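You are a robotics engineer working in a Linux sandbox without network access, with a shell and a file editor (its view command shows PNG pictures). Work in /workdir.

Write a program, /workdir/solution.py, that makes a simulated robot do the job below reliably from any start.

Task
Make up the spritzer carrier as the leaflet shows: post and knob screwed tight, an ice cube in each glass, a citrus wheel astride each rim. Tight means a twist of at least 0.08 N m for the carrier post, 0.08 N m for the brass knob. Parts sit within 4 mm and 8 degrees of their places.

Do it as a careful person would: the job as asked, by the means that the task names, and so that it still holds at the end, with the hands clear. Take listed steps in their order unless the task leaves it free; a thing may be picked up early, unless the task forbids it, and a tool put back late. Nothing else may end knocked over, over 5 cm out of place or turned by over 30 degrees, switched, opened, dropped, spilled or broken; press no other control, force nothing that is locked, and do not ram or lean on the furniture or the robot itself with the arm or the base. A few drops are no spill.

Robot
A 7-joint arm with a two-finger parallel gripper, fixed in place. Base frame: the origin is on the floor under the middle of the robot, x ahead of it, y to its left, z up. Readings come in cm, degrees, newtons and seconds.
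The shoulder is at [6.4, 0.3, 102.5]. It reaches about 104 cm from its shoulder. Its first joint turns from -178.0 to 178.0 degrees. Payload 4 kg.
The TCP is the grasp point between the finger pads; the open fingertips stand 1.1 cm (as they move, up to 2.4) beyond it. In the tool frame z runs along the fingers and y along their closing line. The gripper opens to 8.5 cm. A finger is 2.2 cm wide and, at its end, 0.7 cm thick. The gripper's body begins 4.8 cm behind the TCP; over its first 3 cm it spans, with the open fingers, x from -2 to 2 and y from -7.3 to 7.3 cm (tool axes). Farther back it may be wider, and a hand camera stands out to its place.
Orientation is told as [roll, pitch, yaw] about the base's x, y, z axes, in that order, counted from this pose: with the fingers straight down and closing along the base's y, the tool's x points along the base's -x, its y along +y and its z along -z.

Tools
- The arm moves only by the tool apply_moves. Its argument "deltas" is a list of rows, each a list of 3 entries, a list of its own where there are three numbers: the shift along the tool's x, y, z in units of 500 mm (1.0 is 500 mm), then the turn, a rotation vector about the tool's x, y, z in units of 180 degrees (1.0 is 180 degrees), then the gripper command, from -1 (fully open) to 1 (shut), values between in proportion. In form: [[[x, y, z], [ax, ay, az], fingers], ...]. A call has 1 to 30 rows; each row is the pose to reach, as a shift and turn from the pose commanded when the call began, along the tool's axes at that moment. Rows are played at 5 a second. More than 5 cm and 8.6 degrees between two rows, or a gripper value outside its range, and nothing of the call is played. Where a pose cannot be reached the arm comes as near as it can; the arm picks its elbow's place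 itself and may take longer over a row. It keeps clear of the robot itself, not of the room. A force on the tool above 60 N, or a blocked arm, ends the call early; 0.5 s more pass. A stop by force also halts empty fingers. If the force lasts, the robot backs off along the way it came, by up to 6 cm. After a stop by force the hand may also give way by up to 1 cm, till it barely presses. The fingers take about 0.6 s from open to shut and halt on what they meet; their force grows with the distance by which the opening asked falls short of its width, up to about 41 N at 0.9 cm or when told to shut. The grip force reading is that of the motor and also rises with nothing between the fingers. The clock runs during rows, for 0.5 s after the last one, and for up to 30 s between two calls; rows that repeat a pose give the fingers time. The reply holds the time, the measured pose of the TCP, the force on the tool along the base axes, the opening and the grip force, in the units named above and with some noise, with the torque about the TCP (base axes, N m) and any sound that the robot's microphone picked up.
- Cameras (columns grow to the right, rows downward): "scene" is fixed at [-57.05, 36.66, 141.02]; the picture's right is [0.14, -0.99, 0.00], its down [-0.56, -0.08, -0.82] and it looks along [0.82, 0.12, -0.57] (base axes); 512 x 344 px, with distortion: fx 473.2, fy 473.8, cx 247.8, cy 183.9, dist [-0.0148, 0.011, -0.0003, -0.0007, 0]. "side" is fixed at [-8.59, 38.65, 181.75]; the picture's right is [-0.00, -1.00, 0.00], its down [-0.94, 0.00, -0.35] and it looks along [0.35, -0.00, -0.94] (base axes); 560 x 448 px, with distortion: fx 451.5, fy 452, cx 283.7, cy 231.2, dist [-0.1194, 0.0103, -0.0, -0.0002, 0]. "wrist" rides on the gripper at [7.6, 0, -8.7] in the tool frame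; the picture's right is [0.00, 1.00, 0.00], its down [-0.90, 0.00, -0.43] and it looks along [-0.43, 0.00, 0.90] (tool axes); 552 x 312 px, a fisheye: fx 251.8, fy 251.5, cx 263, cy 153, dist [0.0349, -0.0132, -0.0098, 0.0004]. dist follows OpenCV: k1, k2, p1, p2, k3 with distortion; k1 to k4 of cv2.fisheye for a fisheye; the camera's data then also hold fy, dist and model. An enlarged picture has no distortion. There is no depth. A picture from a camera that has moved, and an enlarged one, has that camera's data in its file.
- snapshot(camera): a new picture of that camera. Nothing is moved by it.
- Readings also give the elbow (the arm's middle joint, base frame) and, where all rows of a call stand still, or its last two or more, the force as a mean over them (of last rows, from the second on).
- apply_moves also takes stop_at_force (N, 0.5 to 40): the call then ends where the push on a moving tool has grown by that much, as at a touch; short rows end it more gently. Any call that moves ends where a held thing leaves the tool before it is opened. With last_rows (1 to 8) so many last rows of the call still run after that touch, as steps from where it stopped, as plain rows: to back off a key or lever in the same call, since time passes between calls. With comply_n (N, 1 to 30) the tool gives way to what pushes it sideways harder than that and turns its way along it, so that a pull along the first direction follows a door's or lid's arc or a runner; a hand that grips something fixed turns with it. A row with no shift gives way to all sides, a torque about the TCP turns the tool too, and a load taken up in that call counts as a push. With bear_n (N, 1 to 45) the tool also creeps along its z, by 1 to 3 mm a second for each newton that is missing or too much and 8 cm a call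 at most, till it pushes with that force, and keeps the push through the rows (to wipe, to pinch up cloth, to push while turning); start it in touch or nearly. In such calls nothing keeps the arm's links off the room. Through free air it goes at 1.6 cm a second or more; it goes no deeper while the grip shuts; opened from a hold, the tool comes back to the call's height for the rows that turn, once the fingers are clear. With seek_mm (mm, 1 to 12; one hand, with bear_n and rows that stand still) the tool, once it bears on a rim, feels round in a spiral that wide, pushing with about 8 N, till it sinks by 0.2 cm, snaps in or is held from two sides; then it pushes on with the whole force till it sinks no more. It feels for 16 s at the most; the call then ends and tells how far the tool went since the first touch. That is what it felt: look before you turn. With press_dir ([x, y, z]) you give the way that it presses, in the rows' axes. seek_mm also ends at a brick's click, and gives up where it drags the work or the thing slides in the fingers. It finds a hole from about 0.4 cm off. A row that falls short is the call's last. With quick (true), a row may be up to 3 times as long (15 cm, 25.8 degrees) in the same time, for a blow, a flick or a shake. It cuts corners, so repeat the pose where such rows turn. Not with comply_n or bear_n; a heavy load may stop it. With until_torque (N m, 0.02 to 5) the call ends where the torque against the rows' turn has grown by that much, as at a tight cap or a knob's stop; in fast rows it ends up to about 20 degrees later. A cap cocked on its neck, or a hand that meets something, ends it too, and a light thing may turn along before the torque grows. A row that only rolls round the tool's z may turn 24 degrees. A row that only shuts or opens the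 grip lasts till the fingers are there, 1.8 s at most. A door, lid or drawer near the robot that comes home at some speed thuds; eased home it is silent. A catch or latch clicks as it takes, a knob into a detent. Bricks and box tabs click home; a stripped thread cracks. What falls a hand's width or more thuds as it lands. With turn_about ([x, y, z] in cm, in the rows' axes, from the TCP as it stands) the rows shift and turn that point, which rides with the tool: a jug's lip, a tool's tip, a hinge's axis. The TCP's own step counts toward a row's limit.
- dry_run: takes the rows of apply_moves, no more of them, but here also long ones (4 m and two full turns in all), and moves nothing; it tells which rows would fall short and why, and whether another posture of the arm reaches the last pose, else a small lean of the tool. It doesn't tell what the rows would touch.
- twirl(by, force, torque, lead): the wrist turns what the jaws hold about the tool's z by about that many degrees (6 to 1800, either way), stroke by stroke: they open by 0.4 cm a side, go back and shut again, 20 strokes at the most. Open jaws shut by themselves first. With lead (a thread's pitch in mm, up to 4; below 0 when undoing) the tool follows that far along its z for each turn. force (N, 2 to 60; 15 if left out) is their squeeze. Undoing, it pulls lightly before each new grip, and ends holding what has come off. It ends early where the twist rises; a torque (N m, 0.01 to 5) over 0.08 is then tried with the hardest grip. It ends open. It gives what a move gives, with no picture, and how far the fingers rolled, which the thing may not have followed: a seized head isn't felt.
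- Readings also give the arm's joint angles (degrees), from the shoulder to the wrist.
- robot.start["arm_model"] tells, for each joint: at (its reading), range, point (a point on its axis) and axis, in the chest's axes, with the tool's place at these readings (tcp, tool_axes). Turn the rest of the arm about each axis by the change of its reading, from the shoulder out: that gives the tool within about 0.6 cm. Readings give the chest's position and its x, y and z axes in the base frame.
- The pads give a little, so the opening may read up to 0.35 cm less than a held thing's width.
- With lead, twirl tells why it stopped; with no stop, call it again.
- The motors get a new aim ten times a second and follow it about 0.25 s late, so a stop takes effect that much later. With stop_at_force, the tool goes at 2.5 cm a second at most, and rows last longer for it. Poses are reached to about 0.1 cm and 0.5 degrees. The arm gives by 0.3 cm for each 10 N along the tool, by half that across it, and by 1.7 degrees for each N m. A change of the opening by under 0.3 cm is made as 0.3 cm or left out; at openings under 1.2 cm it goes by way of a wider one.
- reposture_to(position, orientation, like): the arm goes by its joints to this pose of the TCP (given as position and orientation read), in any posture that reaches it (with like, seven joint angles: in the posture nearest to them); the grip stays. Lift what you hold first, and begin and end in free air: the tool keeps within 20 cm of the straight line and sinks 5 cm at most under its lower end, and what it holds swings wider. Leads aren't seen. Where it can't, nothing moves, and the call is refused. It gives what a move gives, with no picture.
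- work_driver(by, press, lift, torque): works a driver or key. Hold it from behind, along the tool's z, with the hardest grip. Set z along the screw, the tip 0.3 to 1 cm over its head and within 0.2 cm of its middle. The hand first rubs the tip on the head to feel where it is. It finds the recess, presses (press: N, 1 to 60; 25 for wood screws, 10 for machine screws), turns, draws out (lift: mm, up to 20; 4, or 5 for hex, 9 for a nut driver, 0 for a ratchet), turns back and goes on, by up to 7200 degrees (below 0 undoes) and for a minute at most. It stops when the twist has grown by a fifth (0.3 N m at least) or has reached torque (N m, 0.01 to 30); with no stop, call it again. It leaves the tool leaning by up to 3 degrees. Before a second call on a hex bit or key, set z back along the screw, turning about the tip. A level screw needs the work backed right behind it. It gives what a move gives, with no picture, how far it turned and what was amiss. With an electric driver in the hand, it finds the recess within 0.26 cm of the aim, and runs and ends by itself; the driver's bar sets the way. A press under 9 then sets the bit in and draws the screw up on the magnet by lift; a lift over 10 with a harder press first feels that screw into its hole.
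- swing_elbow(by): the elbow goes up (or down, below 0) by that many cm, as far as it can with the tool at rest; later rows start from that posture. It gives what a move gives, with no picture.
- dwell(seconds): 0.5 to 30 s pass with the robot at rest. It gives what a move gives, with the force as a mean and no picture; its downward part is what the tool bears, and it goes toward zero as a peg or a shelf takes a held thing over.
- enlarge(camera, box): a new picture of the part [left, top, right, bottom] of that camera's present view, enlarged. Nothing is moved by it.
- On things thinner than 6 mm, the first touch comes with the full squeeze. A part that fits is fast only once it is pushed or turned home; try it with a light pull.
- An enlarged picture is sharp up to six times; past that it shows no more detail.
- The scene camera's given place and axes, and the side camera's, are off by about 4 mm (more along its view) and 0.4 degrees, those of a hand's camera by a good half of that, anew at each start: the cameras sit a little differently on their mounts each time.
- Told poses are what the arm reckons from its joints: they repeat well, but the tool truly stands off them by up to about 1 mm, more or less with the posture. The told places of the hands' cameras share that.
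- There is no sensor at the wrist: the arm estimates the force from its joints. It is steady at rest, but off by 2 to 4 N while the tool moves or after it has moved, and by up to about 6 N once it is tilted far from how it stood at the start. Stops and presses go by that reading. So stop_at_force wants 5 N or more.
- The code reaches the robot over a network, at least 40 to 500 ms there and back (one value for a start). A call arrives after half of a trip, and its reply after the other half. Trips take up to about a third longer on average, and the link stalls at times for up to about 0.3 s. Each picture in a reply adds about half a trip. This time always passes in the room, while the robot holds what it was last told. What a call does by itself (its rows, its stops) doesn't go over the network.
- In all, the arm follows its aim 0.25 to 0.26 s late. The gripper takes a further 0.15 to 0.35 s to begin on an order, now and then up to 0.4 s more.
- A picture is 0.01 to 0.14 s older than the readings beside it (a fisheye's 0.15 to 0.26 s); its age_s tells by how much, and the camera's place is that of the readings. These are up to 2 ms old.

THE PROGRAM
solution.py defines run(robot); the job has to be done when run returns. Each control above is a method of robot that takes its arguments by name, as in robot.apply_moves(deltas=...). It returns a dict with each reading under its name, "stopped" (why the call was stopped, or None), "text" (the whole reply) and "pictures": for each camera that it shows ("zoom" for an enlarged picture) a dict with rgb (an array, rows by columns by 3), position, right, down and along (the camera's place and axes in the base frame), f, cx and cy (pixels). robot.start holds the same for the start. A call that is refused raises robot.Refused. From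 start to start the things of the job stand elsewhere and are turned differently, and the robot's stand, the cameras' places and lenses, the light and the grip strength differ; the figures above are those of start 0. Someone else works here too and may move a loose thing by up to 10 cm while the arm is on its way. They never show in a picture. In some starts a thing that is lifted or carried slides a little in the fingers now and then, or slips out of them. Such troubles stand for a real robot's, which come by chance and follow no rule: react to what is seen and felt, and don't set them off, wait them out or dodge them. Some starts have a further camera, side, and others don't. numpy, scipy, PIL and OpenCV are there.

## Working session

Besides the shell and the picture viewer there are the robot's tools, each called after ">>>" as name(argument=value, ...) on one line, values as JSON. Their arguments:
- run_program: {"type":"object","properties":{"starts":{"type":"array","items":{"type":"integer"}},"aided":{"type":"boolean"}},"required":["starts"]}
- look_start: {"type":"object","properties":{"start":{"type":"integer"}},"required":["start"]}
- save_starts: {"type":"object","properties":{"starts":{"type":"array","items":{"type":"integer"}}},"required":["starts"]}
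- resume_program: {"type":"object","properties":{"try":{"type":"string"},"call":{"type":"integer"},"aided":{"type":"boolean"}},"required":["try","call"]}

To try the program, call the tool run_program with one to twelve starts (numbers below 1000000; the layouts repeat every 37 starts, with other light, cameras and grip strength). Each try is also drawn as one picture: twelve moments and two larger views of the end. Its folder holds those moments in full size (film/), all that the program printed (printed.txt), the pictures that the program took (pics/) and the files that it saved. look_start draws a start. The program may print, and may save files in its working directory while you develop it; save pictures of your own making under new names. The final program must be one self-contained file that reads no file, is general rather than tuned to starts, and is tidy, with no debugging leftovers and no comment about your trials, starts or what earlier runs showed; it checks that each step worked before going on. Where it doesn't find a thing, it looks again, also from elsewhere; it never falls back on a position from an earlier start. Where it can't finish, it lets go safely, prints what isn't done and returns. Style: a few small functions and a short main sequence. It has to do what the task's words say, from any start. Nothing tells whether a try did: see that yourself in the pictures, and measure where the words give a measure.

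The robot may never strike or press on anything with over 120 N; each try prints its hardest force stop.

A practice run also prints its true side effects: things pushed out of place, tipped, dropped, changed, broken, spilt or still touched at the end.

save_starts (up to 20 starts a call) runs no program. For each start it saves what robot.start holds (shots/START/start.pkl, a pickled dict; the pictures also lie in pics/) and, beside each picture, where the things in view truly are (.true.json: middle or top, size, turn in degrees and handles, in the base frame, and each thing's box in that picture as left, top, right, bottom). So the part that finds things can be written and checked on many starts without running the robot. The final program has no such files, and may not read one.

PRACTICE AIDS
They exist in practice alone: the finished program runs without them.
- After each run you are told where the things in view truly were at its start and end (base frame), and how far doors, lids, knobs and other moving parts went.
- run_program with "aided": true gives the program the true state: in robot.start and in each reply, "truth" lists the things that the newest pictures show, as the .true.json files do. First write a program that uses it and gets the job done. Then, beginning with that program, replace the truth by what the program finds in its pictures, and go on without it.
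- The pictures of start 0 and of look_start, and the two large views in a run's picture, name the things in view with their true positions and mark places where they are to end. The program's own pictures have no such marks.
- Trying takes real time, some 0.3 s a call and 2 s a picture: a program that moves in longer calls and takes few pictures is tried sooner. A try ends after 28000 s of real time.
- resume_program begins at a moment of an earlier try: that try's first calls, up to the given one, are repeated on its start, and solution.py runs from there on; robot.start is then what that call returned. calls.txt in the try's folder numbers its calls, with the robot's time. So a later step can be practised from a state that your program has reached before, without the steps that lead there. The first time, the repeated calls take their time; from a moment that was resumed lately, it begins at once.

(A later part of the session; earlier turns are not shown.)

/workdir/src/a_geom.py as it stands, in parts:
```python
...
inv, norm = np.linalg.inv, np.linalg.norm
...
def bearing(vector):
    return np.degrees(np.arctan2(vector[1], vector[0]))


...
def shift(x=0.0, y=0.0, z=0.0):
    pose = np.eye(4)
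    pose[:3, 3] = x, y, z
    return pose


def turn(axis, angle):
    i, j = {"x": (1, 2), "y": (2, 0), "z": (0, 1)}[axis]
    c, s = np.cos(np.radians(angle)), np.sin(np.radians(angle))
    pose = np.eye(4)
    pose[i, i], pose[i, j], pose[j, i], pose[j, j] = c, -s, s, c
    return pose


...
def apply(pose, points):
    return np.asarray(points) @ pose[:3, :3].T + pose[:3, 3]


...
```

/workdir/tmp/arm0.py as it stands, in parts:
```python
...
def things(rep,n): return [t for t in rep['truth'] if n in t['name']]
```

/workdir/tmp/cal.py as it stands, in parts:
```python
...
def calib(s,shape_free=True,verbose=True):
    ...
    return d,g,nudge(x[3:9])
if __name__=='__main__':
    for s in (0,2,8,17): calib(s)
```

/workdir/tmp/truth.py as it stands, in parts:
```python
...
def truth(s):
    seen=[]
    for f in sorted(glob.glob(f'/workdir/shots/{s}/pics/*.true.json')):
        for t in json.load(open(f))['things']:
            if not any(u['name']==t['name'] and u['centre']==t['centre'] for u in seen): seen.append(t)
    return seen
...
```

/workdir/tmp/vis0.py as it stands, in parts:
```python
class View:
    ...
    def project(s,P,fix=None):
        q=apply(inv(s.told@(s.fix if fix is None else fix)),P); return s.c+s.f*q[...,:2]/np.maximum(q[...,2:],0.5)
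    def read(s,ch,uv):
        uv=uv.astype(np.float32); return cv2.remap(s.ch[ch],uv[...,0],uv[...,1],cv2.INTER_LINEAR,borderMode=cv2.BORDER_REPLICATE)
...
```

View /workdir/tmp/a.png

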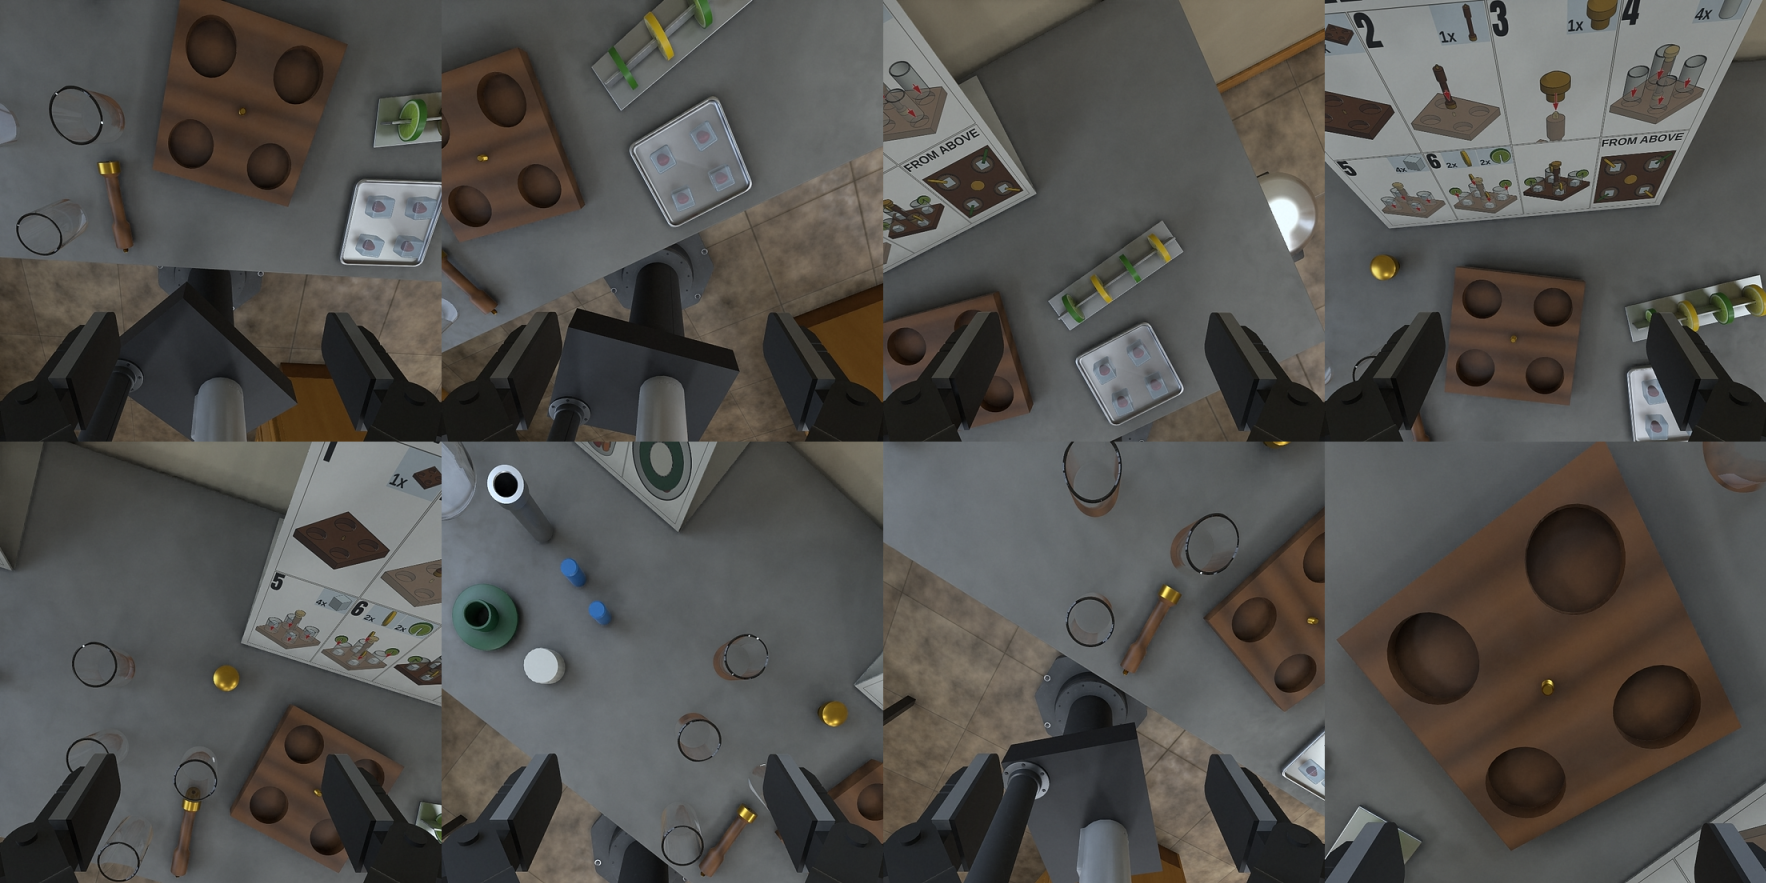

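```bash
cd /workdir; cat > tmp/t.py <<'E'
exec(open('src/a_geom.py').read()); import sys,pickle; sys.path.insert(0,'tmp'); from truth import truth
for s in range(37):
    T=truth(s); g=lambda n:[t for t in T if n in t['name']]
    S=pickle.load(open(f'shots/{s}/start.pkl','rb')); c=S['pictures']['scene']; H=c['position']+c['along']*(74-c['position'][2])/c['along'][2]
    L=g('leaflet'); car=g('spritzer carrier')[0]
    if not L: print(s,'none',car['yaw']%90, round(bearing(H-[6,0,0]))); continue
    for l in L:
        F=inv(shift(*l['centre'][:2])@turn('z',l['yaw']))
        P=apply(F,[t['centre'] for t in T if t['name'] not in('leaflet','chiller cap')])
        print(s,l['centre'][:2],l['yaw'],'az',round(bearing(H-[6,0,0])),'u',P[:,0].min().round(),P[:,0].max().round(),'v',P[:,1].min().round(),P[:,1].max().round(),'car',apply(F,car['centre'])[:2].round(),'robot',apply(F,[6,0,0])[:2].round(),'H',apply(F,H)[:2].round(),[apply(F,t['centre'])[:2].round() for t in g('chiller')])
E
python3 tmp/t.py
```

```text
0 none 47.0 56
1 none 38.0 50
2 [59.7, 54.5] -37.0 az 48 u -42.0 29.0 v -43.0 -14.0 car [ -3. -25.] robot [-10. -76.] H [ -6. -24.] []
3 none 61.0 48
4 [66.1, 51.9] -47.0 az 48 u -33.0 35.0 v -49.0 -4.0 car [ -4. -26.] robot [ -3. -79.] H [ -7. -24.] []
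5 none 29.0 47
6 none 70.0 58
7 none 41.0 48
8 [64.2, 54.4] -45.0 az 48 u -38.0 34.0 v -45.0 -16.0 car [ -3. -28.] robot [ -3. -80.] H [ -6. -21.] []
9 none 39.0 52
10 none 44.0 34
11 none 27.0 43
12 none 50.0 49
13 none 28.0 59
14 none 49.0 41
15 none 87.0 42
16 none 27.0 35
17 none 51.0 55
18 none 44.0 49
19 none 29.0 38
20 none 45.0 41
21 none 39.0 50
22 none 33.0 41
23 none 45.0 40
24 none 14.0 48
25 none 45.0 46
26 none 39.0 47
27 none 46.0 37
28 none 46.0 48
29 none 50.0 51
30 none 42.0 60
31 none 36.0 49
32 none 33.0 56
33 none 38.0 47
34 none 42.0 46
35 none 44.0 37
36 none 38.0 46
```

```bash
cd /workdir; python3 - <<'E'
import cv2,numpy as np
ims=[cv2.putText(cv2.resize(cv2.imread(f'shots/{s}/pics/000_scene.png'),None,fx=0.6,fy=0.6,interpolation=cv2.INTER_AREA),str(s),(3,16),0,0.6,(0,255,255),2) for s in range(36)]
cv2.imwrite('tmp/a.png',np.vstack([np.hstack(ims[i:i+6]) for i in range(0,36,6)]))
E
```

```text
(no output)
```

View /workdir/tmp/a.png

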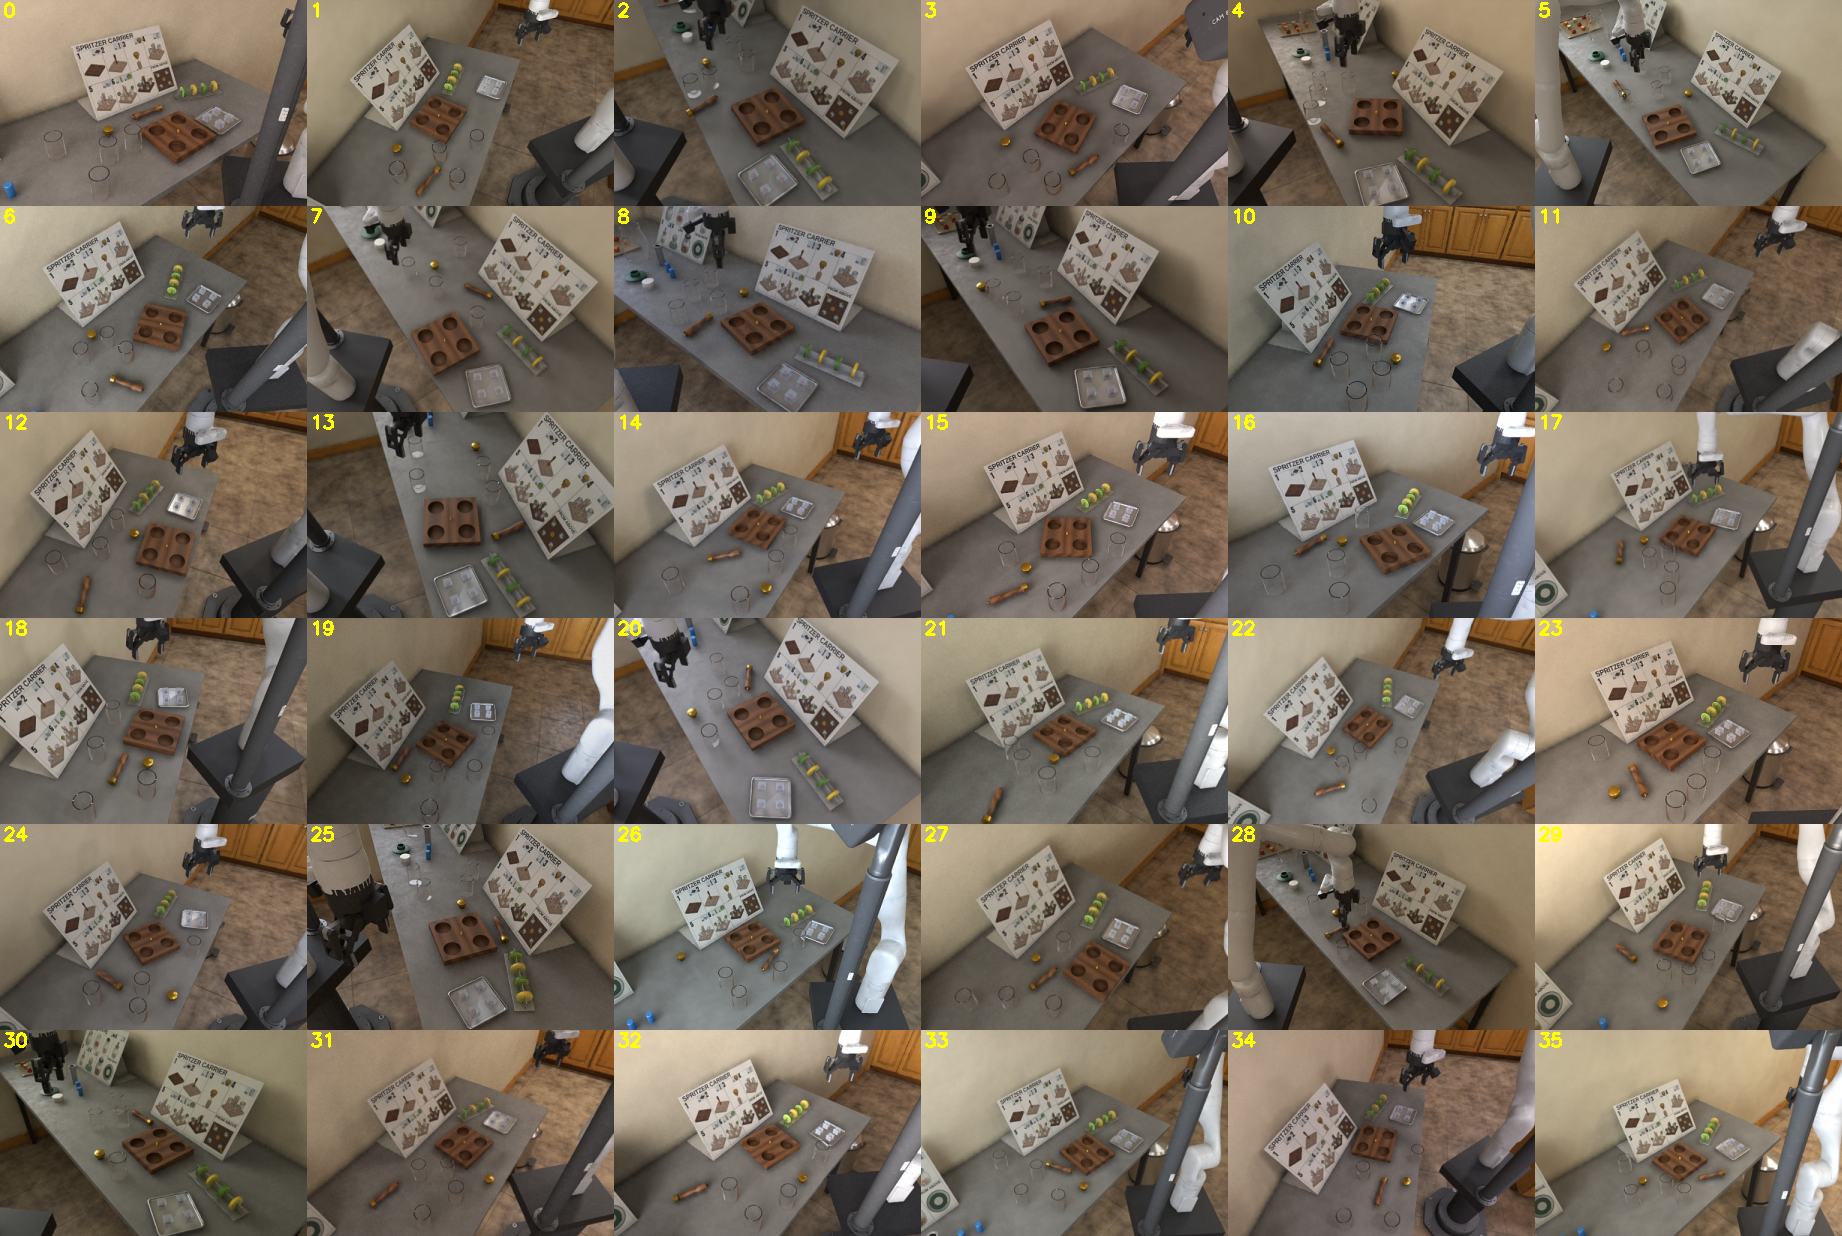

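```bash
cd /workdir; python3 - <<'E'
import pickle,cv2,numpy as np
ims=[]
for s in (0,8):
    d=pickle.load(open(f'runs/008_start{s}/data.pkl','rb'))
    print([v['name'] for v in d['close']])
    ims+=[v['rgb'] for v in d['close']]
ims=[cv2.resize(np.pad(i,((0,552-i.shape[0]),(0,552-i.shape[1]),(0,0))),(300,300),interpolation=cv2.INTER_AREA) for i in ims]
while len(ims)%6: ims.append(ims[0]*0)
cv2.imwrite('tmp/a.png',np.vstack([np.hstack(ims[i:i+6]) for i in range(0,len(ims),6)])[...,::-1])
for r in ('009','010','011'):
    d=pickle.load(open(f'runs/{r}_start0/data.pkl','rb')); print(r,[(v['name'],v['rgb'].shape[:2]) for v in d])
E
```

```text
['post', 'post', 'post', 'knob', 'knob', 'knob', 'glass', 'glass', 'glass', 'cube', 'cube', 'cube', 'lime', 'lime', 'lime']
['post', 'post', 'post', 'knob', 'knob', 'knob', 'glass', 'glass', 'glass', 'cube', 'cube', 'cube', 'lime', 'lime', 'lime']
009 [('post lifted', (552, 552)), ('post upright', (552, 552)), ('post standing', (552, 552)), ('post over stud', (552, 552)), ('post on', (552, 552))]
010 [('knob held', (552, 552)), ('knob over', (552, 552)), ('glass held', (552, 552)), ('glass over', (552, 552)), ('glass in', (552, 552)), ('cube held', (552, 552)), ('cube over', (552, 552)), ('cube in', (552, 552)), ('wheel held', (552, 552)), ('wheel over', (552, 552)), ('wheel on', (552, 552))]
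011 [('scene', (346, 512)), ('wheel held', (552, 552)), ('knob held', (552, 552)), ('scene', (346, 512)), ('scene', (346, 512)), ('scene', (346, 512))]
```

View /workdir/tmp/a.png

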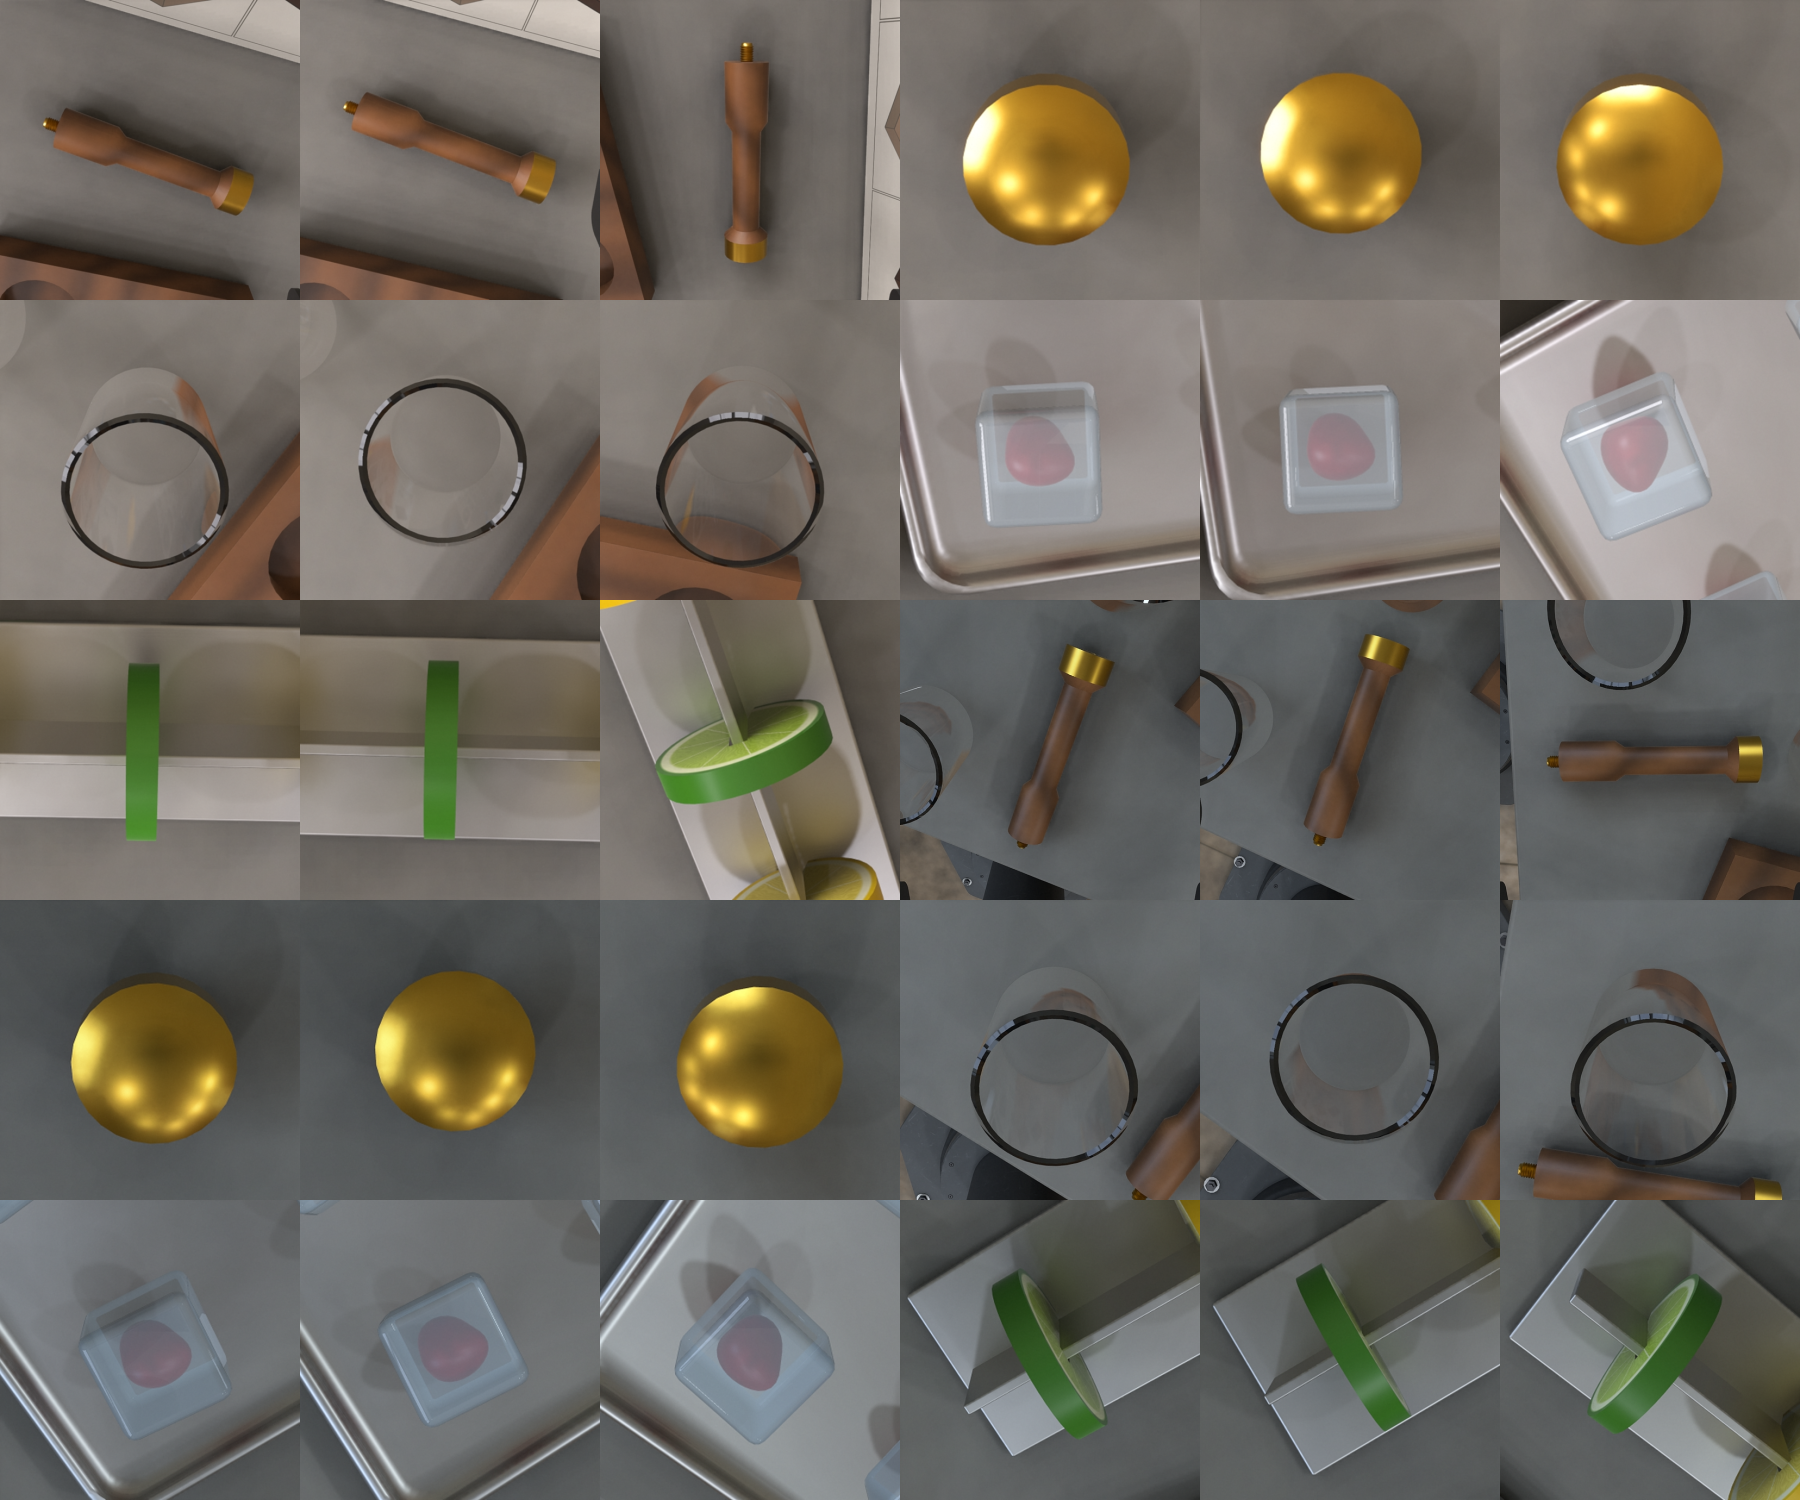

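```bash
cd /workdir; cat > tmp/t.py <<'E'
exec(open('tmp/cal.py').read().split("if __name__")[0])
ims=[]
for s in (0,8,17):
    d,g,fix=calib(s)
    for p in d['close']:
        if p['name']!='post': continue
        t=things(p,'post')[0]; v=View(p,g,fix)
        F=shift(t['centre'][0],t['centre'][1],75.4)@turn('z',t['yaw'])
        X,Y=np.meshgrid(np.arange(-8,8,0.01),np.arange(-2,2,0.01))
        uv=v.project(apply(F,np.dstack([X,Y,0*X]))).astype(np.float32)
        im=cv2.remap(p['rgb'],uv[...,0],uv[...,1],cv2.INTER_CUBIC)
        for k in range(0,1600,100): im[::4,k]=255
        for k in range(0,400,50): im[k,::4]=255
        cam=apply(inv(F),p['position']); cv2.putText(im,str(cam.round(1)),(5,20),0,0.7,(0,255,255),2)
        ims.append((abs(cam[0]),im))
ims.sort(key=lambda a:a[0])
cv2.imwrite('tmp/a.png',np.vstack([i for _,i in ims[:3]])[...,::-1])
E
python3 tmp/t.py; python3 - <<'E'
import pickle,cv2,numpy as np
ims=[]
for r in ('009','010','011'):
    ims+=[cv2.putText(v['rgb'].copy(),v['name'],(5,25),0,0.9,(0,255,255),2) for v in pickle.load(open(f'/workdir/runs/{r}_start0/data.pkl','rb')) if v['name'] not in('wheel over','wheel on','cube in')]
ims=[cv2.resize(np.pad(i,((0,552-i.shape[0]),(0,552-i.shape[1]),(0,0))),(360,360),interpolation=cv2.INTER_AREA) for i in ims]
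while len(ims)%5: ims.append(ims[0]*0)
cv2.imwrite('/workdir/tmp/b.png',np.vstack([np.hstack(ims[i:i+5]) for i in range(0,len(ims),5)])[...,::-1])
E
```

```text
0 [23.4, 37.8, 76.0] -133.0 [  23.423   37.707 -133.3      0.234   -0.212    0.251   -0.471    0.088   -0.162    9.848    2.382    2.982    5.419    0.   ] 0.362684666203937 2296
8 [42.3, 36.8, 76.0] -57.0 [ 42.312  36.815 -56.424  -0.109   0.09   -0.076   0.053   0.208  -0.287   9.784   2.131   2.973   5.386   0.614] 0.2849858899792309 2457
17 [31.0, 46.7, 76.0] 141.0 [ 30.946  46.679 140.652  -0.319   0.227   0.168  -0.053   0.227   0.262   9.76    2.977   2.952   5.37    0.   ] 0.36671096655462876 2391
```

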